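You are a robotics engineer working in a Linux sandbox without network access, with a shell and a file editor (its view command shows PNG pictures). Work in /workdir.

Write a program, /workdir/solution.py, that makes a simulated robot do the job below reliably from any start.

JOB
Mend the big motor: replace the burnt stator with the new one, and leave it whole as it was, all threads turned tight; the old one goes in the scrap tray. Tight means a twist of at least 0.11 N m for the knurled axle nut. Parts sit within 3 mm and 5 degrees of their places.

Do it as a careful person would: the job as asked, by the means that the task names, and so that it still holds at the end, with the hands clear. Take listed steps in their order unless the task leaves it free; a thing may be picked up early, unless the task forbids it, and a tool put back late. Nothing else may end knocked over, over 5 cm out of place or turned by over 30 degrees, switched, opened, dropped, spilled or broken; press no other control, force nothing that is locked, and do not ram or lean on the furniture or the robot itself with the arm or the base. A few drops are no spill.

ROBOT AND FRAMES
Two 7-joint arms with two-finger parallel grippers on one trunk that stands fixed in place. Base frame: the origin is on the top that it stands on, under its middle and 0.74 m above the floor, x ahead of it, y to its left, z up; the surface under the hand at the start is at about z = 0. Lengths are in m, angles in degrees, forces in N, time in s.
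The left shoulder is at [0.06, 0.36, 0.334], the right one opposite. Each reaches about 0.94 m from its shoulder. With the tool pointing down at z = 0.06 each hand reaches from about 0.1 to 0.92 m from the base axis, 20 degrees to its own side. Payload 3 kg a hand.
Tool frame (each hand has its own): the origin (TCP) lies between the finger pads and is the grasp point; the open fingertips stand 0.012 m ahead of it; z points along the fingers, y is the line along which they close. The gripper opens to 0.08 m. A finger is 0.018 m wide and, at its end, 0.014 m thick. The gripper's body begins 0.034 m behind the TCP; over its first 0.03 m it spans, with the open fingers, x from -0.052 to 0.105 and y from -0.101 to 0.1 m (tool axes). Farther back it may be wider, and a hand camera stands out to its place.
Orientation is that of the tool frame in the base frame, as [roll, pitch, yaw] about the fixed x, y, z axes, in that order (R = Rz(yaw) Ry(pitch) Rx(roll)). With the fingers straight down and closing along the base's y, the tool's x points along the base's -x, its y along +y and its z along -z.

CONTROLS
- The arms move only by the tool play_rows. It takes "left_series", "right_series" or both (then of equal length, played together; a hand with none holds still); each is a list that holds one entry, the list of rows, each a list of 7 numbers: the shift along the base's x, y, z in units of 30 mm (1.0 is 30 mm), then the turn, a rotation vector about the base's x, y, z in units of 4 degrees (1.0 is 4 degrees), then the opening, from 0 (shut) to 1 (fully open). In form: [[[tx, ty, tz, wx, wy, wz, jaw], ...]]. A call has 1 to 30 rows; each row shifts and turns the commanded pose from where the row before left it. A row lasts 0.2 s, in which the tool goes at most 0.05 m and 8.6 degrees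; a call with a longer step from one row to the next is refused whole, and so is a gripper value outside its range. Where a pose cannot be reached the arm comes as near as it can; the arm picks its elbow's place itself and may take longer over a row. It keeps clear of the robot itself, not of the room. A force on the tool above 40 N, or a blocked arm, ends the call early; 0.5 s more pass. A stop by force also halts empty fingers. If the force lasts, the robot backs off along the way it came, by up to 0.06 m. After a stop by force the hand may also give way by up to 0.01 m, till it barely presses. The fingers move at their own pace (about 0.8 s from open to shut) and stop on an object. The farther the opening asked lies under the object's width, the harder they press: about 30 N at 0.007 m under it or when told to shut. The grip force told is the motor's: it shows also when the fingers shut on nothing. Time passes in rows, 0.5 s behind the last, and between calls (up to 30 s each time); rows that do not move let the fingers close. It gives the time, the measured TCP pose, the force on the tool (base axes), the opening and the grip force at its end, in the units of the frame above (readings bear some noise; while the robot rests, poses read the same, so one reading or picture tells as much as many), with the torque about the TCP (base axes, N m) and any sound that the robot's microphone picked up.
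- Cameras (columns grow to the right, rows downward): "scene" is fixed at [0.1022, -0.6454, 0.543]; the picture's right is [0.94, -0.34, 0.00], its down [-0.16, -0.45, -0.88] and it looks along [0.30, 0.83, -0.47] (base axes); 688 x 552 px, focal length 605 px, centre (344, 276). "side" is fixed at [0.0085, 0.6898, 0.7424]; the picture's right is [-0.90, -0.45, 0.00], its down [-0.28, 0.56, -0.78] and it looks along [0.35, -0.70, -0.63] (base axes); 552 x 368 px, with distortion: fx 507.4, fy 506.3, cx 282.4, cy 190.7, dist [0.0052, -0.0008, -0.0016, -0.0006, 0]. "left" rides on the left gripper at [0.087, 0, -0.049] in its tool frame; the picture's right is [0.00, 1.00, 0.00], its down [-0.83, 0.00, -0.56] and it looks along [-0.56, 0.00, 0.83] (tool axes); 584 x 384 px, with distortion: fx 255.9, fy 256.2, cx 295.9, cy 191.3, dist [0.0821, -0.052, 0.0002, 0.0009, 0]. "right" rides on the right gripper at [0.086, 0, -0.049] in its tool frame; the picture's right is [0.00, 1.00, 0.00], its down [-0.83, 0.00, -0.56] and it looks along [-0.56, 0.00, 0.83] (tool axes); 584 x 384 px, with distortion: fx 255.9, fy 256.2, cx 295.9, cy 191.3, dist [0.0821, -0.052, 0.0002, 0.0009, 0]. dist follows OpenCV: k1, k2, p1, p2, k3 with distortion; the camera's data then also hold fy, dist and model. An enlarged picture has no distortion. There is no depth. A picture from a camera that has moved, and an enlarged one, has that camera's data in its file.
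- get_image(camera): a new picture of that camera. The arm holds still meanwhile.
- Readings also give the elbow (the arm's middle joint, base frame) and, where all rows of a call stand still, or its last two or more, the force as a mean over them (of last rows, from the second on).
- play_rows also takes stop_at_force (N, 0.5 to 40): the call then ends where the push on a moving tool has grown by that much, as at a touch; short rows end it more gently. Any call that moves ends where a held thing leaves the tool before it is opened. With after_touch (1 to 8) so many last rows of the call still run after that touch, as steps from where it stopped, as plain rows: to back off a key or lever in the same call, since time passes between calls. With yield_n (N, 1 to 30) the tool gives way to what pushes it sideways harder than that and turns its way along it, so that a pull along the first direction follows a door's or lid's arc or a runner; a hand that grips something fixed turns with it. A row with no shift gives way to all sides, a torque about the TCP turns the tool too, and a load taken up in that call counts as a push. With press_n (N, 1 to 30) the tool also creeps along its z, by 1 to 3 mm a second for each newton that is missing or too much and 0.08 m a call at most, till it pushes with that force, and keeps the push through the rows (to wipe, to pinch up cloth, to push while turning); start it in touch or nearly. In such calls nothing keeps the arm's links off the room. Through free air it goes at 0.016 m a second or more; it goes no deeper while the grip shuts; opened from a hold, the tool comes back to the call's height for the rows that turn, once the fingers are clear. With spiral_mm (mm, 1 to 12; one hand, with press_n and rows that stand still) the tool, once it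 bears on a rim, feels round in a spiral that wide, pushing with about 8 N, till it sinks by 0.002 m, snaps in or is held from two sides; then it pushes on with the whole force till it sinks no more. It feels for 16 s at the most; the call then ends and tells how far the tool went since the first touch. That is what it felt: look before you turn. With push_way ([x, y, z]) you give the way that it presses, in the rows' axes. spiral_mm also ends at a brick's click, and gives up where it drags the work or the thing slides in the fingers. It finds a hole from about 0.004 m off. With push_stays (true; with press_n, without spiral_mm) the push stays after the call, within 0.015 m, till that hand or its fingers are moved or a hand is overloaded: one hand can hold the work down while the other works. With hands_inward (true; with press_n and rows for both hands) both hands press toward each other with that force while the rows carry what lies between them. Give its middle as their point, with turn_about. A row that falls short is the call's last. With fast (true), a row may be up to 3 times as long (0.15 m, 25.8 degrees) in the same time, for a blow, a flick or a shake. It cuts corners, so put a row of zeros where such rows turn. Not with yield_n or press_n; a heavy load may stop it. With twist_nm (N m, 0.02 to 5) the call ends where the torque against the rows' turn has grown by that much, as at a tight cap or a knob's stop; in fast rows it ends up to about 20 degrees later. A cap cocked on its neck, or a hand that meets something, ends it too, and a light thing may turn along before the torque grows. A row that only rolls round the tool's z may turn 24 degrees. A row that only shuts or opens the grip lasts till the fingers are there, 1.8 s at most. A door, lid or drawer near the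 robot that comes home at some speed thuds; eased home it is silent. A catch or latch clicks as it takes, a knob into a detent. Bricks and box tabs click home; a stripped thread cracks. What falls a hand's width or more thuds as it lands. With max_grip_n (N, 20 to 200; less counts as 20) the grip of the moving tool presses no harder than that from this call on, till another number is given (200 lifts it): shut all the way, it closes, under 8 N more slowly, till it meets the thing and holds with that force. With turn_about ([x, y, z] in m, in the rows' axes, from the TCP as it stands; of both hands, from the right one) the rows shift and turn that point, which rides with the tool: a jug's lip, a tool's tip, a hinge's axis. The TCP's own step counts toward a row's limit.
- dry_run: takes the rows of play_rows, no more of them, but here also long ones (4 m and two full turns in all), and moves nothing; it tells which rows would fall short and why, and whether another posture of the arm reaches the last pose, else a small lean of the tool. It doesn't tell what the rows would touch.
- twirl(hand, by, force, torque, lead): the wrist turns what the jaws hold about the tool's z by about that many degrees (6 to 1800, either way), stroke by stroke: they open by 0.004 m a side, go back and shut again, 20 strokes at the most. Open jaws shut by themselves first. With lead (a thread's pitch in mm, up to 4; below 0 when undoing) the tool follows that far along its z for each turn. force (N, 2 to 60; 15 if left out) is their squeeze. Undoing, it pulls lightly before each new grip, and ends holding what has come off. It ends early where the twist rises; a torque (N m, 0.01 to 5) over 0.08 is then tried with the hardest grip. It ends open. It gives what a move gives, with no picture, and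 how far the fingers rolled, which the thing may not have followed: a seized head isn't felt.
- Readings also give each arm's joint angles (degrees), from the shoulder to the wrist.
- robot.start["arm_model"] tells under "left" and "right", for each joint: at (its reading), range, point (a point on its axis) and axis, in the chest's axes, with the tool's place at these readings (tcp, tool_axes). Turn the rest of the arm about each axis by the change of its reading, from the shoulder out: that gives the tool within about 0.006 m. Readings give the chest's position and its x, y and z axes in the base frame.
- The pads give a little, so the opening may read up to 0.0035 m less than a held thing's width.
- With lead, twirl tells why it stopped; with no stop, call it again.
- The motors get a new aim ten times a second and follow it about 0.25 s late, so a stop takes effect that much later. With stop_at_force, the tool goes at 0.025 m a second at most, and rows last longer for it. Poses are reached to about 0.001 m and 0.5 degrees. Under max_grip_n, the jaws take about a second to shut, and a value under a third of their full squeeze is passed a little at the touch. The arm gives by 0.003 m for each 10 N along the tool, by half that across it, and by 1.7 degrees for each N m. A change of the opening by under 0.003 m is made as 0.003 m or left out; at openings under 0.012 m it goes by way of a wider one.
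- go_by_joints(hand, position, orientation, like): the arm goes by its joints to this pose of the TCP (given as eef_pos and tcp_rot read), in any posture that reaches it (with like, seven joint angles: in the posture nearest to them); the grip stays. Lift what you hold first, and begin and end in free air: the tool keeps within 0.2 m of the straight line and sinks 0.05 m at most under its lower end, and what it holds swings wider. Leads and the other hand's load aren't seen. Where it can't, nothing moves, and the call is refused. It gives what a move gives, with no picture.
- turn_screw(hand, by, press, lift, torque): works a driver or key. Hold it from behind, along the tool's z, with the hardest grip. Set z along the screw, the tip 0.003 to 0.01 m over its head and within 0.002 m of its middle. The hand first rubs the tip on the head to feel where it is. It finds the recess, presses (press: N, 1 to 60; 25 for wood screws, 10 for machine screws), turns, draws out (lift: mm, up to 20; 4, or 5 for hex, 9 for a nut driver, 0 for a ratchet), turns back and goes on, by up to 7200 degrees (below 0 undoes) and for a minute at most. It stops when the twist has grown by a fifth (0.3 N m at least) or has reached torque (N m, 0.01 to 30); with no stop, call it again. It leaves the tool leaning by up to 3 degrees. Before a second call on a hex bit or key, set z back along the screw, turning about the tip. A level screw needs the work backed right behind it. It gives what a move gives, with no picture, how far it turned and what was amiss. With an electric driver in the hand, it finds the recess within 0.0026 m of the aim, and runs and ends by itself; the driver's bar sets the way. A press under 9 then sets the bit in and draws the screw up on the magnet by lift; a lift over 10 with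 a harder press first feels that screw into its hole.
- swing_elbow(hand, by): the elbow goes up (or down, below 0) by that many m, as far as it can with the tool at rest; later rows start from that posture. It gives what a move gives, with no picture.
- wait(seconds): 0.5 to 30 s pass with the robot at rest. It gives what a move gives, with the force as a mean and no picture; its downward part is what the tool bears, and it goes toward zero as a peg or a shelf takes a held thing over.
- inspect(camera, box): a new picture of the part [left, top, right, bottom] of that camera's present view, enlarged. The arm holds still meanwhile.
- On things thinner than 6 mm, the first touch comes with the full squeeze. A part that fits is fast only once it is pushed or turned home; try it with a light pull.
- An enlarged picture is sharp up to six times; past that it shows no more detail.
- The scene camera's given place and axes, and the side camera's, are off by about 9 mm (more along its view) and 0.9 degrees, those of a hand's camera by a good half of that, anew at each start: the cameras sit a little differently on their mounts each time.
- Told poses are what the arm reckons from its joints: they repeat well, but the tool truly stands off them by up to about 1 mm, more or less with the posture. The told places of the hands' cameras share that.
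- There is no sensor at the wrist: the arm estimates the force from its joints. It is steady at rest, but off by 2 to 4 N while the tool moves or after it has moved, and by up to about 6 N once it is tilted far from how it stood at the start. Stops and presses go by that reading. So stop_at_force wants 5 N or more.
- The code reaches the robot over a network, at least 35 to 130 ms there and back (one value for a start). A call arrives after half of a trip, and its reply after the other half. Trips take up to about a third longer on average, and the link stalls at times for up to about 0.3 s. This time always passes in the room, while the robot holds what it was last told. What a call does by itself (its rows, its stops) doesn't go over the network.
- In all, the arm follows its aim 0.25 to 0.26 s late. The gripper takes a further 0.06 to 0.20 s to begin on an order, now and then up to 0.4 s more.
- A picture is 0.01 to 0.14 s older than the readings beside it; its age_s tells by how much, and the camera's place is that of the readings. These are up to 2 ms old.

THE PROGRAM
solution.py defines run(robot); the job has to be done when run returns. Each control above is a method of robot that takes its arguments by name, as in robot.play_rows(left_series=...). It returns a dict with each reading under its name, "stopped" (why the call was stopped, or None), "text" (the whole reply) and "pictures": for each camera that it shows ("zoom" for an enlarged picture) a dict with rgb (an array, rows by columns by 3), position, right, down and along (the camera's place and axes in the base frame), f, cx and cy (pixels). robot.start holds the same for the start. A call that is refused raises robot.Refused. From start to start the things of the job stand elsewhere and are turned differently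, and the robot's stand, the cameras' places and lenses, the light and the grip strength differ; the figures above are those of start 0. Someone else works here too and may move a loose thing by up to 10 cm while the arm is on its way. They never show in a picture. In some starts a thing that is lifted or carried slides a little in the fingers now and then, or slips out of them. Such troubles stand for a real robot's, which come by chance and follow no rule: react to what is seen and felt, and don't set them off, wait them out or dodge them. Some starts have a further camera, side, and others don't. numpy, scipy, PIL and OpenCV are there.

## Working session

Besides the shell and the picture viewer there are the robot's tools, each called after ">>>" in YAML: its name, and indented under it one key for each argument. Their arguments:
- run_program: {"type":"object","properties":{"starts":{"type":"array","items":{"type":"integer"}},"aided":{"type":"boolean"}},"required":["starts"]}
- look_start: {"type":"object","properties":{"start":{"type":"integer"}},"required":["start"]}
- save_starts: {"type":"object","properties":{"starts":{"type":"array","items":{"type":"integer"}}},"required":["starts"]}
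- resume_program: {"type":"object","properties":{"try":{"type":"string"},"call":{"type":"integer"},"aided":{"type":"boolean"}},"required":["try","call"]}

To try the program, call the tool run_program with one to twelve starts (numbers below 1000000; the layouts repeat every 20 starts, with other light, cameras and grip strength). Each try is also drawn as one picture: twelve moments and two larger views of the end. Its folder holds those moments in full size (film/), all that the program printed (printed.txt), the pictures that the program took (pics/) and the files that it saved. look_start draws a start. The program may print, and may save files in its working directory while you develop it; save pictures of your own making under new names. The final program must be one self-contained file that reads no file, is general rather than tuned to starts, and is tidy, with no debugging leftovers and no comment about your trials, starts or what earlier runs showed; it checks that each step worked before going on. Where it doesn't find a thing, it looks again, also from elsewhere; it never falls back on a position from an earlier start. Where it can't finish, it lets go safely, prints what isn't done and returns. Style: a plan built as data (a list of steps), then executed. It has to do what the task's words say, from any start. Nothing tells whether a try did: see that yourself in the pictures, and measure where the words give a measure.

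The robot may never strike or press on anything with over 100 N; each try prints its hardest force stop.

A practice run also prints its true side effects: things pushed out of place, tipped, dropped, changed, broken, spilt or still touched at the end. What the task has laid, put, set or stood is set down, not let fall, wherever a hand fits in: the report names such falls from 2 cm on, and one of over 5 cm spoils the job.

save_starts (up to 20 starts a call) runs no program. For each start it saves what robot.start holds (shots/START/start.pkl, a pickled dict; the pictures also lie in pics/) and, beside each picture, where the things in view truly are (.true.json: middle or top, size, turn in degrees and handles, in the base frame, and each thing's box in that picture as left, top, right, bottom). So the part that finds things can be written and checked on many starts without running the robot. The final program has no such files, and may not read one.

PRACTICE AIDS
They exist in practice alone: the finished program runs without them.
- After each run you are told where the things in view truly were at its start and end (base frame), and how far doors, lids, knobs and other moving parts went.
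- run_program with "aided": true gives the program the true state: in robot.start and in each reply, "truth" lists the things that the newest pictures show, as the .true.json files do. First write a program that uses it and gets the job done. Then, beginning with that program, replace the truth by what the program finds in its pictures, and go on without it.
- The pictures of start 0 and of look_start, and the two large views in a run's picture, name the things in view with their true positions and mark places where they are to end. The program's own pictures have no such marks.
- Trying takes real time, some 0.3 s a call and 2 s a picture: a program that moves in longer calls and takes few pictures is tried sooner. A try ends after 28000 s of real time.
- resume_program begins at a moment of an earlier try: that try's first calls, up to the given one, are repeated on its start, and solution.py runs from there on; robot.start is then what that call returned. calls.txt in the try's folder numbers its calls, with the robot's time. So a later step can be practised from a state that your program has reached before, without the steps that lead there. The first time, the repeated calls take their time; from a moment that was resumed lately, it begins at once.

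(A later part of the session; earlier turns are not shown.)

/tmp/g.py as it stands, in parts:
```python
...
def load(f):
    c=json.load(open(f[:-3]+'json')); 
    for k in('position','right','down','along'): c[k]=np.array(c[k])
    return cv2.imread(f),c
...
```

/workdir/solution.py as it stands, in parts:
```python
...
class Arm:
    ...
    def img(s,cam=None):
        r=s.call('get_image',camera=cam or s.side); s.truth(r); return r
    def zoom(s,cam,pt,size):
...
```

View /tmp/m1.png

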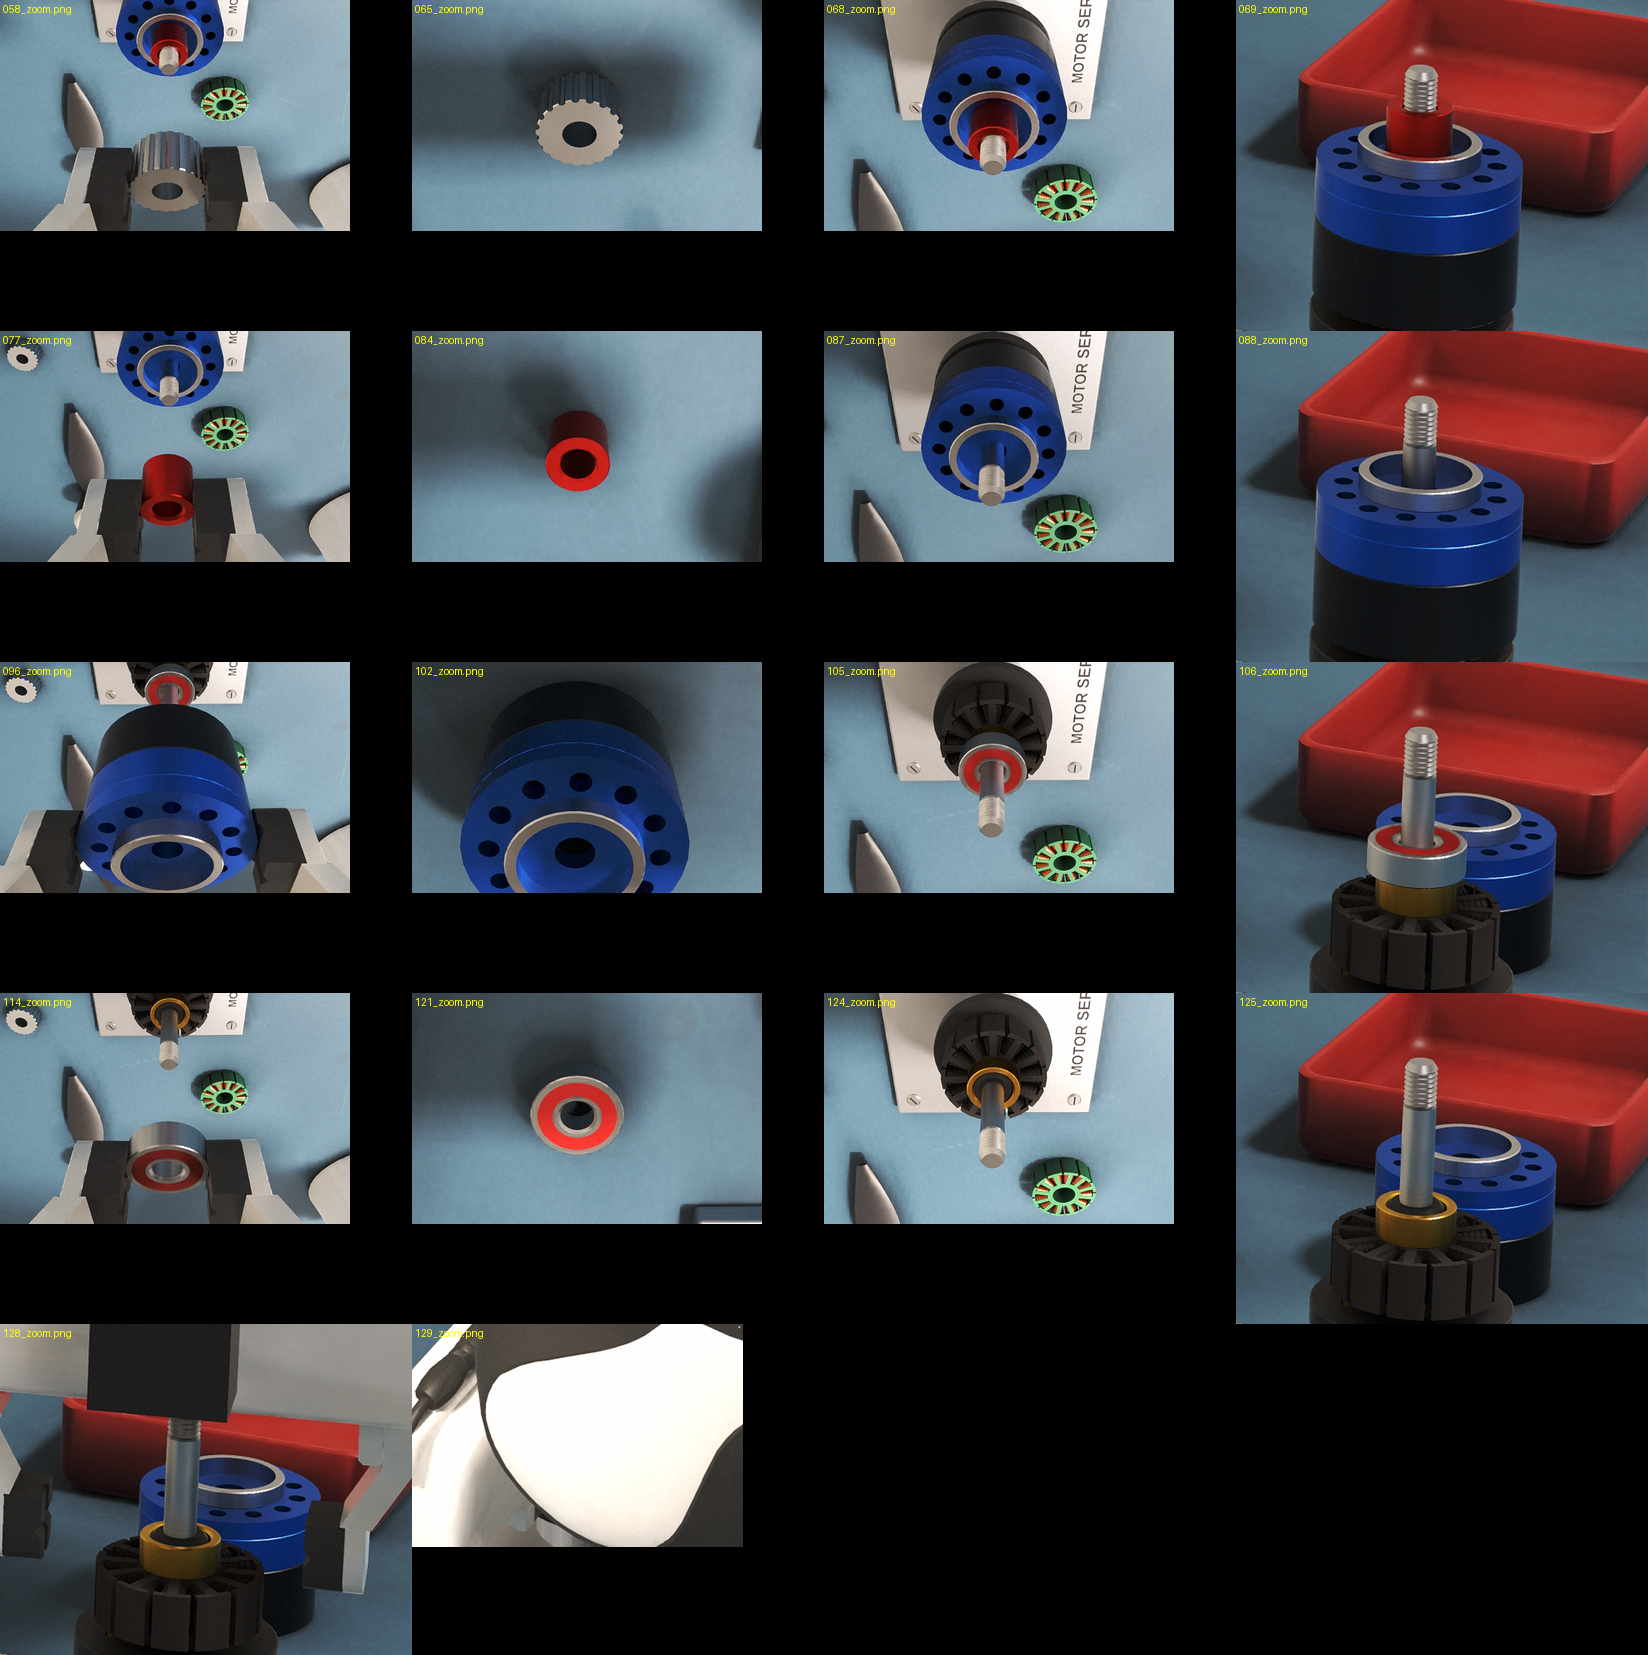

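View /tmp/m2.png

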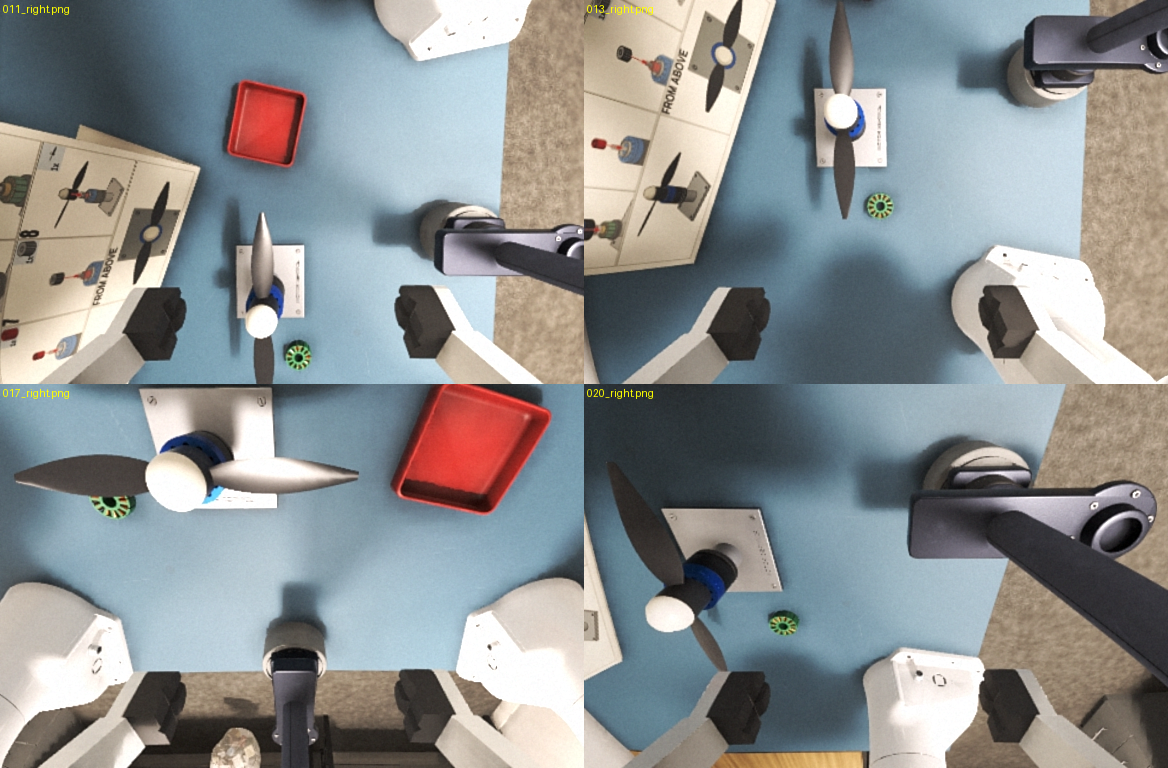

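View /tmp/m3.png

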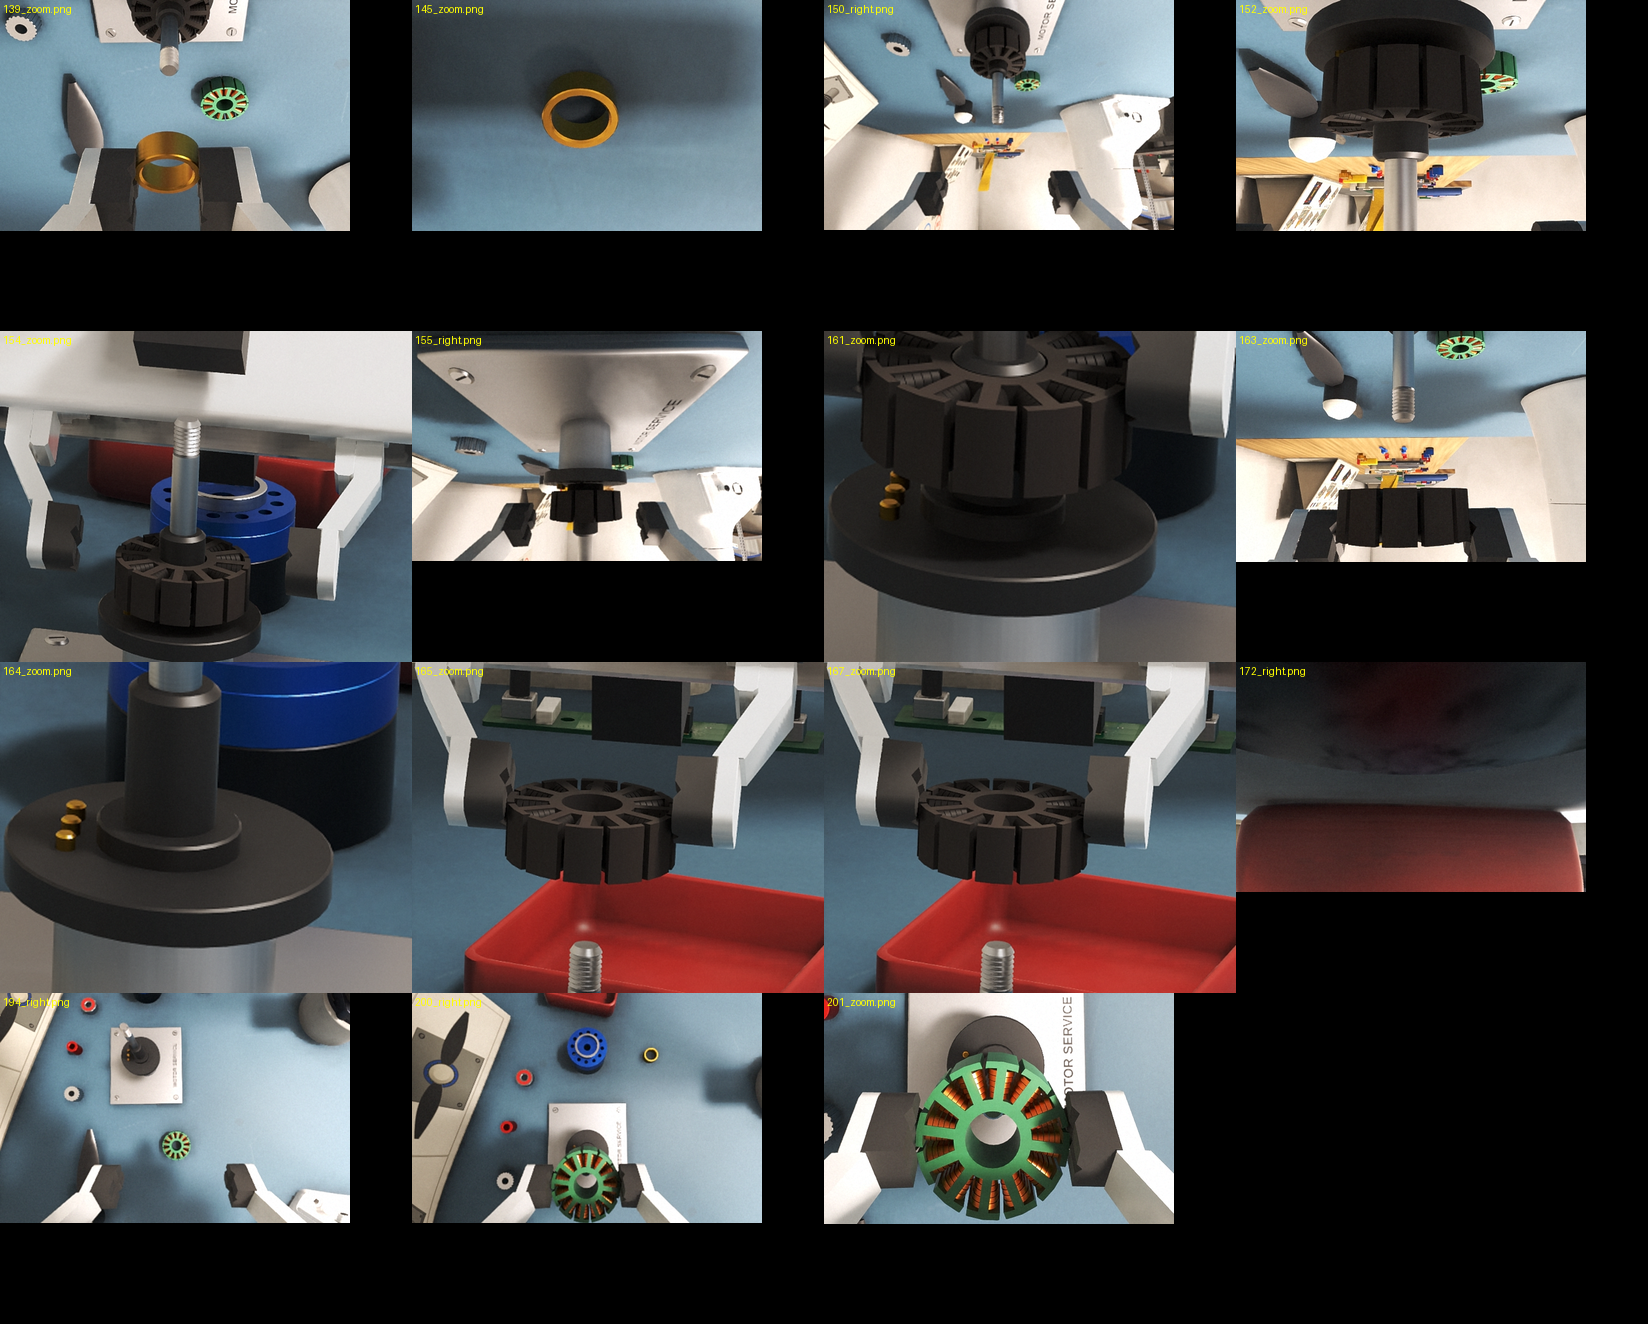

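```bash
cd /workdir; cat runs/*/printed.txt | grep -v "^to \|^by \|^grip \|^   T" | cut -c1-420 | sort | uniq -c | sort -rn | grep -v " p=\[" | head -50; echo; cat runs/*/printed.txt | grep -o "stop=.*" | sort | uniq -c; df -h /workdir | tail -1
```

```text
     23        ['stops so far: 1, the hardest at 40 N']
      8        ["right joints allow a turn about the tool's z of: [150.0, -220.0]"]
      6        ['stops so far: 2, the hardest at 40 N']
      2       depth left 0.0
      2        ["right joints allow a turn about the tool's z of: [160.0, -210.0]"]
      2        ["right joints allow a turn about the tool's z of: [150.0, -200.0]"]
      2        ["right joints allow a turn about the tool's z of: [140.0, -220.0]"]
      1 {'position': array([0.2178, 0.9124, 0.4026]), 'right': array([-0.9563, -0.2924,  0.    ]), 'down': array([-0.0731,  0.2389, -0.9683]), 'along': array([ 0.2831, -0.926 , -0.2499]), 'f': 6976.4, 'cx': -1229.2, 'cy': -1600.8, 'age_s': 0.113} (552, 688, 3)
      1 the twist at the wrist rose to the torque asked for 756.8
      1 strokes: 4
      1 stopped: it has come off its thread and is still held
      1 right_tcp_rot: [179.8, -0.8, 110.1]
      1 right_moment: [0.04, 0.1, -0.1]
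      1 right_joint angles: [-8.8, 33.8, 67.8, 135.4, -49.9, 41.5, -193.7]
      1 right_grip_force: 27.1
      1 right_ft_force: [0.5, -0.1, -1.2]
      1 right_finger_gap: 0.0208
      1 right_elbow: [0.2708, -0.3148, 0.5791]
      1 right_eef_pos: [0.2907, 0.0783, 0.1254]
      1 right hand would fall short: row 4, 5, 6, 7, 8 (row 4: the arm would meet the robot's body; short by 0.008 m and 0.0 degrees; no clear posture reaches the last pose from here) {'stopped': None, 'right hand would fall short': "row 4, 5, 6, 7, 8 (row 4: the arm would meet the robot's body; short by 0.008 m and 0.0 degrees; no clear posture reaches the last pose from here)", 'pictures': {}}
      1 right hand would fall short: row 2, 3, 4 (row 2: the arm would meet the robot's body; short by 0.025 m and 0.0 degrees; no clear posture reaches the last pose from here) {'stopped': None, 'right hand would fall short': "row 2, 3, 4 (row 2: the arm would meet the robot's body; short by 0.025 m and 0.0 degrees; no clear posture reaches the last pose from here)", 'pictures': {}}
      1 left_tcp_rot: [-180.0, 0.0, 180.0]
      1 left_moment: [-0.09, 0.21, 0.0]
      1 left_joint angles: [0.4, -6.5, 0.8, 118.3, 0.1, 68.2, 1.2]
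      1 left_grip_force: 0.1
      1 left_ft_force: [1.1, 0.6, 0.3]
      1 left_finger_gap: 0.08
      1 left_elbow: [0.1058, 0.3579, 0.6571]
      1 left_eef_pos: [0.5811, 0.3483, 0.3845]
      1 inhand [0.0006 0.0004 0.    ]
      1 inhand [0.0004 0.0001 0.    ]
      1 inhand [-0.0001  0.0005  0.    ]
      1 inhand [ 0.1086 -0.0273  0.    ]
      1 fingers rolled: -540.0
      1 clock: 214.4
      1 chest position: [0.0001, 0.0001, 0.334]
      1 chest axes: [[1.0, 0.0, 0.0], [0.0, 1.0, 0.0], [0.0, 0.0, 1.0]]
      1 [{'name': 'new stator', 'centre': [0.246, 0.199, 0.007], 'size': [0.041, 0.041, 0.014], 'yaw': -68.0, 'tilt': 0, 'foot_top_z': [0.0, 0.014]}, {'name': 'motor bell', 'centre': [0.291, 0.078, 0.07], 'size': [0.05, 0.05, 0.04], 'yaw': -90.0, 'tilt': 0, 'foot_top_z': [0.05, 0.09]}, {'name': 'large black propeller', 'centre': [0.291, 0.077, 0.108], 'size': [0.254, 0.038, 0.047], 'yaw': -90.0, 'tilt': 0, 'foot_top_z': [0.0
      1 []
      1 ['zoom']
      1 ['Refused', 'start']
      1 None 722.6
      1 None 662.3
      1 9.20 times; it has an f, cx and cy of its own
      1 9 6.1 0.27 [2.2, -0.9, 1.5] [] []
      1 9 -158.6 [-0.09, 0.0, 0.05] [1.0, 0.7, 0.6] [] -2.7
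      1 8 9.2 0.17 [1.4, -0.7, 1.0] [] [-81.0]
      1 8 -156.8 [-0.13, 0.07, 0.03] [0.7, 0.5, 0.4] [] -3.8
      1 7 12.1 0.18 [0.0, 0.5, 0.4] [] []
      1 7 -154.8 [-0.25, 0.09, 0.06] [0.9, 1.1, 0.5] [] -5.6

     81 stop=
     68 stop=None
      1 stop=it has come off its thread and is still held
      1 stop=stopped in row 11 (right hand): the force on the tool changed by as mu
      1 stop=stopped in row 12 (rig
      2 stop=stopped in row 13 (rig
      3 stop=stopped in row 14 (rig
      3 stop=stopped in row 15 (rig
      1 stop=stopped in row 16 (rig
      3 stop=stopped in row 19 (rig
      6 stop=stopped in row 2 (righ
      1 stop=stopped in row 2 (right hand): the held thing left the tool; the commanded pose is now the measured one
      1 stop=stopped in row 3 (righ
      1 stop=stopped in row 3 (right hand): the force on the tool changed by as much as was asked; the commanded pose now lies on the row's line, as far along as the tool got
     11 stop=stopped in row 4 (righ
      1 stop=stopped in row 4 (right hand): the force on the tool changed by as much as was asked; the commanded pose now lies on the row's line, as far along as the tool got
      1 stop=stopped in row 5 (right hand): the force on the tool changed by as much as was asked; the commanded pose now lies on the row's line, as far along as the tool got
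      1 stop=stopped in row 6 (right hand): the force on the tool changed by as muc
      1 stop=stopped in row 6 (right hand): the force on the tool changed by as much as was asked; the commanded pose now lies on the row's line, as far along as the tool got
      2 stop=stopped in row 6 (right hand): the force on the tool passed its limit at 40 N (the readings are from after the stop); the commanded pose is now the measured one
      1 stop=stopped in row 7 (right hand): the force on the tool changed by as much as was asked; the commanded pose now lies on the row's line, as far along as the tool got
      1 stop=stopped in row 9 (right hand): the force on the tool changed by as much as was asked; the commanded pose now lies on the row's line, as far along as the tool got
      1 stop=the twist at the wrist
/dev/vda        252G  1.6G   80G   2% /
```

```bash
cd /workdir; python3 -c "
import pickle
st=pickle.load(open('shots/0/start.pkl','rb'))
print(st.keys())
import pprint; pprint.pprint(st['arm_model']['right'],width=200)
print({k:v for k,v in st['pictures']['right'].items() if k!='rgb'})
"; tail -30 runs/015_start7/printed.txt | cut -c1-330; tail -5 runs/015_start7/calls.txt | cut -c1-250
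```

```text
dict_keys(['stopped', 'text', 'clock', 'left_eef_pos', 'left_tcp_rot', 'left_ft_force', 'left_moment', 'left_finger_gap', 'left_grip_force', 'left_joint angles', 'left_elbow', 'right_eef_pos', 'right_tcp_rot', 'right_ft_force', 'right_moment', 'right_finger_gap', 'right_grip_force', 'right_joint angles', 'right_elbow', 'chest position', 'chest axes', 'pictures', 'arm_model'])
{'at': [37.61, 3.42, 5.1, 108.59, -0.34, 68.04, 42.79],
 'axis': [[0.0, 0.0, 1.0], [-0.6102, 0.7922, 0.0], [0.0473, 0.0364, 0.9982], [-0.6781, 0.7349, 0.0053], [0.6801, 0.6302, -0.3746], [-0.6798, 0.7334, -0.0002], [-0.0003, -0.0006, -1.0]],
 'point': [[0.06, -0.36, 0.0], [0.06, -0.36, 0.0], [0.0749, -0.3485, 0.3155], [0.1355, -0.2926, 0.3106], [0.4196, -0.03, 0.2432], [0.4196, -0.03, 0.2432], [0.4841, 0.0298, 0.1362]],
 'range': [[-164.0, 164.0], [-99.0, 99.0], [-164.0, 164.0], [6.0, 174.0], [-164.0, 164.0], [-33.0, 179.0], [-209.0, 119.0]],
 'slides': [False, False, False, False, False, False, False],
 'tcp': [0.4841, 0.0297, 0.0362],
 'tool_axes': [[-1.0, -0.0006, 0.0003], [-0.0006, 1.0, -0.0006], [-0.0003, -0.0006, -1.0]]}
{'position': array([0.3985, 0.0301, 0.4192]), 'right': array([3.e-04, 1.e+00, 8.e-04]), 'down': array([ 8.273e-01, -8.000e-04,  5.619e-01]), 'along': array([ 5.619e-01,  5.000e-04, -8.273e-01]), 'f': 255.9, 'cx': 295.9, 'cy': 191.3, 'fy': 256.2, 'dist': array([ 0.0821, -0.052 ,  0.0002,  0.0009,  0.    ]), 'model': 'radial', 'age_s': 0.016}
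10 3.2 0.27 [3.0, -0.8, 1.0] [] []
11 0.2 0.27 [3.5, -0.6, 1.1] [] [-90.0]
12 -2.7 0.2 [2.0, -1.4, 1.7] [] []
13 -5.9 0.13 [0.7, -0.5, 0.6] [] []
14 -8.9 0.16 [0.5, 0.0, 0.8] [] [-90.0]
15 -11.7 0.2 [-0.2, 0.6, 0.6] [] []
16 -14.7 0.18 [0.4, -0.6, 1.3] [] []
17 -17.8 0.21 [2.0, -0.5, 1.0] [] [-90.0]
18 -20.9 0.23 [1.8, 0.7, 0.8] [] []
19 -23.7 0.18 [1.4, 0.1, 1.5] [] []
20 -26.8 0.11 [0.2, 0.4, 0.0] [] [-90.0]
21 -29.7 0.22 [1.6, -0.9, 0.5] [] []
22 -34.4 0.22 [2.7, -2.3, 0.4] [] []
23 -39.6 0.38 [1.1, -2.6, 1.6] [] [-90.0]
24 -44.8 0.33 [1.9, -1.4, 1.3] [] []
25 -49.8 0.29 [2.5, -0.2, 2.7] [] []
26 -55.0 0.13 [3.9, 0.2, 0.1] [] [-90.0]
27 -59.6 0.16 [1.9, 0.1, 0.9] [] []
28 -64.9 0.14 [2.3, -0.1, 0.7] [] []
29 -69.9 0.05 [3.8, -3.0, 1.3] [] [-90.0]
30 -75.0 0.1 [3.2, -3.0, 0.1] [] []
31 -79.7 0.21 [3.9, -2.6, -0.5] [] []
32 -84.7 0.4 [2.7, -4.2, 0.3] [] [-90.0]
33 -89.7 0.19 [1.7, -3.8, 0.6] [] []
open   p=[0.2907, 0.0781, 0.1113] r=[-179.8, -0.2, 179.8] F=[1.1, -1.3, -0.5] M=[0.09, -0.01, 0.01] gap=0.0352 g=0.0 stop=
   T new stator [0.246, 0.199, 0.007] [0.041, 0.041, 0.014] -68.0 0 [0.0, 0.014]
   T motor bell [0.291, 0.077, 0.07] [0.05, 0.05, 0.04] -90.0 0 [0.05, 0.09]
   T red spacer [0.291, 0.077, 0.092] [0.016, 0.016, 0.014] -90.0 0 [0.085, 0.099]
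   T knurled axle nut [0.291, 0.078, 0.105] [0.022, 0.022, 0.012] -90.0 0 [0.099, 0.111]
   T large black propeller [0.371, 0.301, 0.024] [0.254, 0.038, 0.047] -89.0 0 [0.0, 0.047]
77 79.7 s play_rows
78 79.9 s inspect
79 81.1 s play_rows
80 82.5 s play_rows
81 82.7 s inspect
```

```bash
mkdir -p /workdir/dev/src; cd /workdir/dev/src
cat > 10_data.py <<'EOF'
"""Replace the burnt stator of the big motor, with the right arm and its hand camera.

A hand pose is [x, y, z, yaw, lean]: yaw turns the downward hand about the vertical, and lean
tips it about the line along which the fingers close, camera side up. Units: m, degrees, N.
"""
from dataclasses import dataclass, replace

import cv2
import numpy as np
from scipy import ndimage
from scipy.optimize import least_squares
from scipy.spatial.transform import Rotation


@dataclass(frozen=True)
class Part:
    name: str
    radius: float
    height: float
    seat: float         # height of its underside in the whole motor
    hold: float         # height of the grasp point over its underside
    lean: float = 0.0   # lean of the hand that keeps the palm off the axle
    period: int = 0     # turn after which it looks the same; 0 for a plain ring


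PROPELLER = Part("propeller", 0.019, 0.047, 0.085, 0.0215, period=180)
NUT = Part("knurled nut", 0.011, 0.012, 0.099, 0.0135)
SPACER = Part("red spacer", 0.008, 0.014, 0.085, 0.0185)
BELL = Part("bell", 0.025, 0.040, 0.050, 0.034, period=30)
BEARING = Part("bearing", 0.012, 0.008, 0.072, 0.0138)
COLLAR = Part("brass collar", 0.010, 0.008, 0.063, 0.014)
BURNT_STATOR = Part("burnt stator", 0.0205, 0.014, 0.049, 0.0208, lean=36, period=30)
NEW_STATOR = Part("new stator", 0.0205, 0.014, 0.049, 0.0208, lean=36, period=30)
WHOLE_MOTOR = (BURNT_STATOR, COLLAR, BEARING, BELL, SPACER, NUT, PROPELLER)

PLAN = [
    ("move the left arm aside", "clear_left_arm"),
    ("find the motor, the new stator and the tray", "survey"),
    ("calibrate the hand camera on the motor", "calibrate"),
    ("pull off the propeller", "take_off", PROPELLER),
    ("unscrew the knurled nut", "take_off", NUT),
    ("take off the red spacer", "take_off", SPACER),
    ("take off the bell", "take_off", BELL),
    ("take off the bearing", "take_off", BEARING),
    ("take off the brass collar", "take_off", COLLAR),
    ("put the burnt stator in the scrap tray", "scrap", BURNT_STATOR),
    ("fit the new stator", "put_on", NEW_STATOR),
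    ("fit the brass collar", "put_on", COLLAR),
    ("fit the bearing", "put_on", BEARING),
    ("fit the bell", "put_on", BELL),
    ("fit the red spacer", "put_on", SPACER),
    ("screw on the knurled nut", "put_on", NUT),
    ("turn the nut tight", "tighten", NUT),
    ("push on the propeller", "put_on", PROPELLER),
    ("take the hand clear", "withdraw"),
]

AXLE_TOP = 0.111
PLATE_HALF, PLATE_TOP = (0.055, 0.060), 0.008
TRAY_HALF, TRAY_FLOOR, TRAY_RIM = (0.055, 0.050), 0.004, 0.028
LEAFLET_HALF, LEAFLET_TOP, LEAFLET_SLOPE = (0.097, 0.210), 0.265, 1.83
BLADE_REACH = 0.127
THREAD_PITCH = 1.25       # mm
THREAD_START = 0.106      # underside of the nut when it rests on its thread
TIGHT = 0.11              # N m

SHOULDER = np.array([0.06, -0.36, 0.334])
LEFT_ASIDE = np.array([0.25, 0.70, 0.45])
HIGH = 0.33               # the hand passes over everything at this height
TRIES = 6


class Setback(Exception):
    """Something went otherwise than planned; the step may be tried again."""


class Unfinished(Exception):
    """The job cannot go on."""


def turn(axis, degrees):
    return Rotation.from_euler(axis, degrees, degrees=True).as_matrix()


def tool_axes(yaw, lean):
    return turn("z", yaw) @ np.diag([-1.0, 1.0, -1.0]) @ turn("y", lean)


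def heading(degrees):
    return np.array([np.cos(np.radians(degrees)), np.sin(np.radians(degrees))])


def bearing_of(vector):
    return np.degrees(np.arctan2(vector[1], vector[0]))


def wrap(degrees, period=360):
    return (degrees + period / 2) % period - period / 2


def at_height(pose, z):
    return np.array([pose[0], pose[1], z, *pose[3:]])


@dataclass(frozen=True)
class Place:
    """Where a part is: its middle, its turn, and what it rests on."""
    centre: np.ndarray
    yaw: float = 0.0
    lying: bool = False     # on its side, with its top toward yaw
    mounted: bool = False   # on the axle

    @property
    def axes(self):
        return turn("z", self.yaw) @ turn("y", 90 * self.lying)


@dataclass(frozen=True)
class Grip:
    """How a part sits between the fingers."""
    offset: np.ndarray      # its middle in the tool frame
    lean: float             # lean of the hand at which it stands upright
    spin: float = 0.0       # its yaw less the hand's

    def hand_pose(self, centre, yaw, lean=None):
        lean = self.lean if lean is None else lean
        return np.array([*(centre - tool_axes(yaw, lean) @ self.offset), yaw, lean])

    def part_axes(self, yaw, lean):
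        return tool_axes(yaw, lean) @ tool_axes(-self.spin, self.lean).T


def usual_grip(part):
    return Grip(tool_axes(0, part.lean).T @ [0, 0, part.height / 2 - part.hold], part.lean)
EOF
cat > 20_arm.py <<'EOF'


class Arm:
    """The right arm: straight moves, moves that feel for a touch, and the fingers."""

    def __init__(self, robot):
        self.robot = robot
        self.state = robot.start
        self.jaw = 1.0

    def call(self, control, **arguments):
        reply = getattr(self.robot, control)(**arguments)
        if "right_eef_pos" in reply:
            self.state = reply
        if "left the tool" in (reply["stopped"] or ""):
            raise Setback("it slipped out of the fingers")
        return reply

    @property
    def point(self):
        return np.array(self.state["right_eef_pos"])

    @property
    def axes(self):
        return turn("xyz", self.state["right_tcp_rot"])

    @property
    def gap(self):
        return self.state["right_finger_gap"]

    @property
    def pose(self):
        axes = self.axes
        yaw = bearing_of([axes[1, 1], -axes[0, 1]])
        by_joints = bearing_of(self.point - SHOULDER) - self.state["right_joint angles"][6]
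        lean = bearing_of([-axes[2, 2], axes[2, 0]])
        return np.array([*self.point, by_joints + wrap(yaw - by_joints), lean])

    def rows_to(self, poses):
        rows, point, axes = [], self.point, self.axes
        for pose in poses:
            next_axes = tool_axes(*pose[3:])
            swing = Rotation.from_matrix(next_axes @ axes.T).as_rotvec(degrees=True)
            rows.append([float(v) for v in (*(pose[:3] - point) / 0.03, *swing / 4, self.jaw)])
            point, axes = pose[:3], next_axes
        return rows

    def still(self, count):
        return [[0.0] * 6 + [self.jaw]] * count

    def play(self, rows, **options):
        for first in range(0, len(rows), 30):
            reply = self.call("play_rows", right_series=[rows[first:first + 30]], **options)
            if reply["stopped"]:
                break
        return reply

    def line_to(self, goal, step):
        """Poses along the straight way to goal, starting and ending gently."""
        start = self.pose
        span = goal - start
        count = int(np.ceil(max(np.linalg.norm(span[:3]) / step, np.linalg.norm(span[3:]) / 8))) + 2
        rise = np.arange(1, count + 1)
        pace = np.minimum(3, np.minimum(rise, rise[::-1]))
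        return start + np.outer(np.cumsum(pace) / pace.sum(), span)

    def move(self, goal, step=0.035):
        """Go straight through free air."""
        if np.abs((goal - self.pose) / [0.001, 0.001, 0.001, 0.7, 0.7]).max() < 1:
            return
        reply = self.play(self.rows_to(self.line_to(goal, step)))
        if reply["stopped"]:
            raise Setback(f"the arm was stopped ({reply['stopped']})")
        if np.linalg.norm(self.point - goal[:3]) > 0.006:
            raise Setback("the arm fell short")

    def settle(self, goal):
        """Go to a pose and work off what friction leaves of the error."""
        self.move(goal, step=0.02)
        for _ in range(3):
            if np.linalg.norm(self.point[:2] - goal[:2]) < 0.0003:
                break
            self.play(self.rows_to([goal]) + self.still(1))

    def feel(self, z, force=6):
        """Go straight up or down to z; tell whether a touch ended the move."""
        rise = z - self.point[2]
        count = int(abs(rise) / 0.004) + 1
        rows = [[0.0, 0.0, float(rise / count / 0.03), 0.0, 0.0, 0.0, self.jaw]] * count
        return bool(self.play(rows, stop_at_force=force)["stopped"])

    def press(self, force, rows=5, **options):
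        return self.play(self.still(rows), press_n=force, push_way=[0, 0, -1], **options)

    def set_gap(self, gap):
        self.jaw = float(min(1.0, gap / 0.08))
        self.play(self.still(1))
        self.play(self.still(2))

    def reaches(self, poses):
        """Whether the arm can go through these poses, one after another."""
        way, last = [], self.pose
        for pose in poses:
            count = int(max(np.linalg.norm(pose[:3] - last[:3]) / 0.15, abs(pose[3] - last[3]) / 45)) + 1
            way += list(np.linspace(last, pose, count + 1)[1:])
            last = pose
        reply = self.call("dry_run", right_series=[self.rows_to(way)])
        return "right hand would fall short" not in reply
EOF
cat > 30_bench.py <<'EOF'


def box_points(xs, ys, zs, step=0.009):
    """Points on the faces of a box."""
    lines = [np.linspace(*ends, int(abs(ends[1] - ends[0]) / step) + 2) for ends in (xs, ys, zs)]
    grid = np.stack(np.meshgrid(*lines, indexing="ij"), axis=-1)
    shell = np.ones(grid.shape[:3], bool)
    shell[1:-1, 1:-1, 1:-1] = False
    return grid[shell]


def hand_points(gap):
    """The hand's outline in the tool frame: body, clamp, camera, wrist and fingers."""
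    boxes = [box_points((-0.03, 0.03), (-0.104, 0.104), (-0.075, -0.036)),
             box_points((-0.03, 0.03), (-0.104, 0.104), (-0.112, -0.075), 0.03),
             box_points((-0.052, -0.03), (-0.018, 0.018), (-0.08, -0.042)),
             box_points((0.03, 0.105), (-0.018, 0.018), (-0.06, -0.034)),
             box_points((-0.07, 0.07), (-0.07, 0.07), (-0.30, -0.115), 0.035)]
    for side in (-1, 1):
        inner = side * gap / 2
        boxes.append(box_points((-0.009, 0.009), (inner, inner + side * 0.015), (-0.008, 0.012), 0.006))
        boxes.append(box_points((-0.011, 0.011), (inner, inner + side * 0.026), (-0.036, -0.012)))
    return np.vstack(boxes)


def ring(radius, z, count=24):
    angles = np.arange(count) * 360 / count
    return np.column_stack([radius * heading(angles).T, np.full(count, z)])


def part_points(part):
    """A part's outline about its middle."""
    points = [ring(part.radius, -part.height / 2), ring(part.radius, part.height / 2)]
    if part is PROPELLER:
        points.append(box_points((-BLADE_REACH, BLADE_REACH), (-0.016, 0.016), (-0.008, 0.012)))
    return np.vstack(points)


def block(centre, top, half=(0, 0), yaw=0, radius=0, slope=0):
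    """An upright obstacle: a rounded box, whose front may slope back."""
    return [centre[0], centre[1], yaw, *half, radius, top, slope]


def clearance(points, blocks):
    """The least distance between the points and the obstacles."""
    x, y, yaw, half_x, half_y, radius, top, slope = np.array(blocks).T[:, :, None]
    cos, sin = heading(yaw)
    east, north, z = points[:, 0] - x, points[:, 1] - y, points[:, 2]
    along, across = east * cos + north * sin, north * cos - east * sin
    beside = np.hypot(np.maximum(abs(along) - half_x, 0), np.maximum(abs(across) - half_y, 0)) - radius
    off_slope = np.where(slope > 0, (z - slope * (along + half_x)) / np.hypot(1, slope), -1)
    return np.maximum(beside, np.maximum(z - top, off_slope)).min()


ROBOT_BLOCKS = [block((0, 0), 0.06, radius=0.055), block((-0.03, 0), 0.12, (0.11, 0.03)),
                block((-0.06, 0), 0.6, (0.07, 0.025)),
                *(block((0.06, y), 0.45, radius=0.08) for y in (-0.36, 0.36)),
                *(block((-0.01, y), 0.03, (0.08, 0.10)) for y in (-0.36, 0.36))]


class Bench:
    """What has been seen on the table, and the room that it leaves to the hand."""

    def __init__(self):
        self.axle = None        # x, y
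        self.plate_yaw = 0.0
        self.tray = None        # Place
        self.leaflet = None     # Place of the middle of its foot, yaw toward its back
        self.table = None       # TableMap
        self.places = {}        # Part -> Place; a held part has none
        self.home_yaw = {}      # Part -> its turn in the whole motor

    def on_axle(self, part, underside=None, yaw=None):
        z = (part.seat if underside is None else underside) + part.height / 2
        yaw = self.home_yaw.get(part, 0.0) if yaw is None else yaw
        return Place(np.array([*self.axle, z]), yaw, mounted=True)

    def blocks(self, without=None, motor=True):
        blocks = list(ROBOT_BLOCKS)
        if self.leaflet:
            middle = self.leaflet.centre[:2] + LEAFLET_HALF[0] * heading(self.leaflet.yaw)
            blocks.append(block(middle, LEAFLET_TOP, LEAFLET_HALF, self.leaflet.yaw, slope=LEAFLET_SLOPE))
        if self.table:
            blocks.append(block((self.table.far_edge + 0.1, 0), 1.0, (0.1, 1.0)))
        if self.tray:
            for quarter in range(4):
                yaw = self.tray.yaw + 90 * quarter
                wall = self.tray.centre[:2] + (TRAY_HALF[quarter % 2] - 0.002) * heading(yaw)
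                blocks.append(block(wall, TRAY_RIM, (0, TRAY_HALF[1 - quarter % 2]), yaw, 0.003))
        if self.axle is not None and motor:
            blocks += [block(self.axle, PLATE_TOP, PLATE_HALF, self.plate_yaw),
                       block(self.axle, 0.049, radius=0.026), block(self.axle, AXLE_TOP, radius=0.008)]
        for part, place in self.places.items():
            if part is without or (place.mounted and not motor):
                continue
            top = place.centre[2] + (part.radius if place.lying else part.height / 2)
            reach = np.hypot(part.radius, part.height / 2 * place.lying)
            blocks.append(block(place.centre, top, radius=reach))
            if part is PROPELLER:
                yaw = place.yaw + 90 * place.lying
                blocks.append(block(place.centre, place.centre[2] + 0.014, (BLADE_REACH, 0.016), yaw))
        return blocks


def room(pose, shape, blocks):
    """Clearance of a shape given in the tool frame, with the hand at pose."""
    return clearance(pose[:3] + shape @ tool_axes(*pose[3:]).T, blocks)


def strain(pose):
    """How awkward a pose is for the arm: wrist too near, too far or rolled far."""
    wrist = pose[:3] - 0.21 * tool_axes(*pose[3:])[:, 2]
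    reach = np.linalg.norm((wrist - SHOULDER)[:2])
    roll = bearing_of(wrist - SHOULDER) - pose[3]
    return 2 * max(0, 0.42 - reach, reach - 0.68) + max(0, abs(roll + 45) - 110) / 500


def yaws_at(point, step=10):
    """The yaws that the wrist's roll allows over a point."""
    middle = bearing_of(point[:2] - SHOULDER[:2]) + 45
    return np.arange(np.ceil((middle - 145) / step) * step, middle + 145, step)
EOF
cat > 60_job.py <<'EOF'


class Job:
    """The steps of the plan."""

    def __init__(self, robot):
        self.arm = Arm(robot)
        self.bench = Bench()
        self.eyes = Eyes(self.arm, self.bench)
        self.held = None        # Part
        self.grip = None        # Grip

    # ---- getting about

    def shape(self, gap=None):
        """The hand with what it holds, in the tool frame."""
        points = hand_points(max(self.arm.gap, 0.01) if gap is None else gap)
        if self.held:
            axes = tool_axes(0, 0).T @ self.grip.part_axes(0, 0)
            points = np.vstack([points, self.grip.offset + part_points(self.held) @ axes.T])
        return points

    def way_to(self, goal):
        """Up, across and down, no higher than the obstacles call for."""
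        start, shape, blocks = self.arm.pose, self.shape(), self.bench.blocks()
        span = goal - start
        count = int(max(np.linalg.norm(span[:2]) / 0.015, np.abs(span[3:]).max() / 8)) + 2
        across = np.linspace(start, goal, count)
        z = max(start[2], goal[2])
        while z < HIGH and any(room(at_height(pose, z), shape, blocks) < 0.012 for pose in across):
            z += 0.01
        return [at_height(start, z), at_height(goal, z), goal]

    def travel(self, goal):
        for pose in self.way_to(goal):
            self.arm.move(pose)

    def best(self, options, gap, blocks, least=0.003):
        """The cheapest of (cost, pose) options that has room and can be reached."""
        shape, rated = self.shape(gap), []
        for cost, pose in options:
            space = room(pose, shape, blocks)
            if space >= least:
                rated.append((cost + strain(pose) + 15 * max(0, 0.015 - space), pose))
        rated.sort(key=lambda option: option[0])
        for _, pose in rated[:25]:
            if self.arm.reaches(self.way_to(at_height(pose, pose[2] + 0.06)) + [pose]):
                return pose
        return None

    def motor_yaw(self, part, grip, centre, yaw=None):
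        """A yaw for work on the axle; with yaw, one that leaves the held part turned so."""
        yaws = yaws_at(centre)
        if yaw is not None:
            yaws = np.unique(np.round(yaws + wrap(yaw - grip.spin - yaws, part.period), 2))
        options = [(abs(each - 90) / 2000, grip.hand_pose(centre, each)) for each in yaws]
        pose = self.best(options, 2 * part.radius + 0.02, self.bench.blocks(motor=False))
        if pose is None:
            raise Unfinished(f"the hand cannot get at the motor with the {part.name}")
        return pose[3]

    # ---- finding and taking

    def grasp_for(self, part, place):
        """The hand's pose and the grip for taking a part from its place."""
        grip = usual_grip(part)
        square = place.yaw if part is PROPELLER else None
        if place.mounted:
            pose = grip.hand_pose(place.centre, self.motor_yaw(part, grip, place.centre, square))
            return pose, replace(grip, spin=place.yaw - pose[3])
        yaws = yaws_at(place.centre)
        if square is not None:
            yaws = np.unique(np.round(yaws + wrap(square - yaws, 180), 2))
        options = [(abs(yaw - self.arm.pose[3]) / 4000, grip.hand_pose(place.centre, yaw)) for yaw in yaws]
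        pose = self.best(options, 2 * part.radius + 0.016, self.bench.blocks(without=part))
        if pose is None:
            raise Unfinished(f"the hand cannot get at the {part.name}")
        return pose, replace(grip, spin=place.yaw - pose[3])

    def look_at(self, part, yaw):
        """Look at a part from just over its last known place."""
        place = self.bench.places[part]
        pose = usual_grip(part).hand_pose(place.centre, yaw)
        over = max(pose[2] + 0.045, AXLE_TOP + 0.03 if place.mounted else 0.07)
        self.travel(at_height(pose, over))
        return self.eyes.measure(part, place)

    def locate(self, part):
        """Look until the part is seen under the poised hand; give its place and the grasp."""
        for _ in range(TRIES):
            expected = self.bench.places[part]
            pose, grip = self.grasp_for(part, expected)
            seen = self.look_at(part, pose[3]) or self.search(part)
            self.bench.places[part] = seen
            turned = part is PROPELLER and abs(wrap(seen.yaw - expected.yaw, 180)) > 3
            if np.linalg.norm(seen.centre - expected.centre) < 0.004 and not turned:
                return seen, grip.hand_pose(seen.centre, pose[3]), replace(grip, spin=seen.yaw - pose[3])
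        raise Unfinished(f"the {part.name} does not stay where it is seen")

    def search(self, part):
        """Look for a part that is not where it was: from here, on the axle, then all over."""
        print(f"looking for the {part.name}")
        last = self.bench.places.pop(part)
        above = [last.centre[:2], self.bench.axle, (0.28, -0.1), (0.28, 0.15), (0.28, 0.32), (0.42, -0.2)]
        for point in above:
            self.look_down_on(point)
            seen = self.eyes.find(part, last.centre)
            if seen:
                return seen
        raise Unfinished(f"the {part.name} is nowhere to be seen")

    def look_down_on(self, point, z=HIGH):
        """Bring the camera over a point, looking down as straight as the arm allows."""
        options = []
        for lean in (34, 17, 0):
            for yaw in yaws_at(np.array(point), 45):
                camera = tool_axes(yaw, lean) @ [0.087, 0, -0.049]
                cost = (34 - lean) / 100 + abs(yaw - 90) / 1000
                options.append((cost, np.array([*(point - camera[:2]), z, yaw, lean])))
        options.sort(key=lambda option: option[0] + strain(option[1]))
        shape, blocks = self.shape(), self.bench.blocks()
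        for _, pose in options:
            if room(pose, shape, blocks) > 0.015 and self.arm.reaches(self.way_to(pose)):
                return self.travel(pose)

    def fetch(self, part):
        """Take a part from wherever it is and lift it free."""
        place, pose, grip = self.locate(part)
        self.arm.set_gap(2 * part.radius + 0.016)
        top = AXLE_TOP if place.mounted else 0
        self.arm.settle(at_height(pose, max(top, place.centre[2] + part.height / 2) + 0.02))
        if self.arm.feel(pose[2], force=8) and self.arm.point[2] > pose[2] + 0.002:
            raise Setback("the fingers met something on their way down")
        self.arm.settle(pose)
        if part is NUT and place.mounted and place.centre[2] < THREAD_START + part.height / 2 - 0.0005:
            self.unscrew()
        self.arm.set_gap(0)
        if not -0.005 < self.arm.gap - 2 * part.radius < 0.002:
            raise Setback(f"the fingers shut to {self.arm.gap:.4f} m")
        self.held, self.grip = part, grip
        del self.bench.places[part]
        rise = (AXLE_TOP + 0.015 if place.mounted else 0.03) - (place.centre[2] - part.height / 2)
        if self.arm.feel(self.arm.point[2] + max(rise, 0.015), force=30):
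            raise Setback("it does not come free")

    def unscrew(self):
        for _ in range(TRIES):
            reply = self.arm.call("twirl", hand="right", by=-1800, force=30, lead=-THREAD_PITCH)
            if "come off" in (reply["stopped"] or ""):
                return
            if reply["stopped"]:
                raise Setback(f"unscrewing stopped ({reply['stopped']})")
        raise Setback("the nut does not come off its thread")

    def check_grip(self):
        """See how the held part sits in the fingers now."""
        seen = self.eyes.in_hand(self.held, self.grip)
        if seen is None:
            raise Setback("it is not in the fingers as it should be")
        self.grip = seen

    def let_go(self, place):
        part, self.held = self.held, None
        self.bench.places[part] = place
        self.arm.set_gap(2 * part.radius + 0.016)
        top = AXLE_TOP if place.mounted else place.centre[2] + part.height / 2
        self.arm.move(at_height(self.arm.pose, max(top + 0.03, self.arm.point[2] + 0.045)), step=0.02)

    # ---- putting down

    def set_down(self, centre, yaw):
        """Lower the held part until it stands, and let go."""
        part = self.held
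        self.travel(self.grip.hand_pose(centre + [0, 0, 0.035], yaw))
        self.check_grip()
        pose = self.grip.hand_pose(centre, yaw)
        self.arm.move(at_height(pose, pose[2] + 0.012), step=0.02)
        for _ in range(3):
            if not self.arm.feel(pose[2] - 0.002, force=5) or self.arm.point[2] < pose[2] + 0.003:
                return self.let_go(Place(centre, yaw + self.grip.spin))
        raise Setback(f"something is in the way under the {part.name}")

    def parking_options(self):
        """Free spots near the motor, away from the new stator and the tray."""
        part, bench = self.held, self.bench
        keep_free = [place.centre for place in (bench.tray, bench.places.get(NEW_STATOR)) if place]
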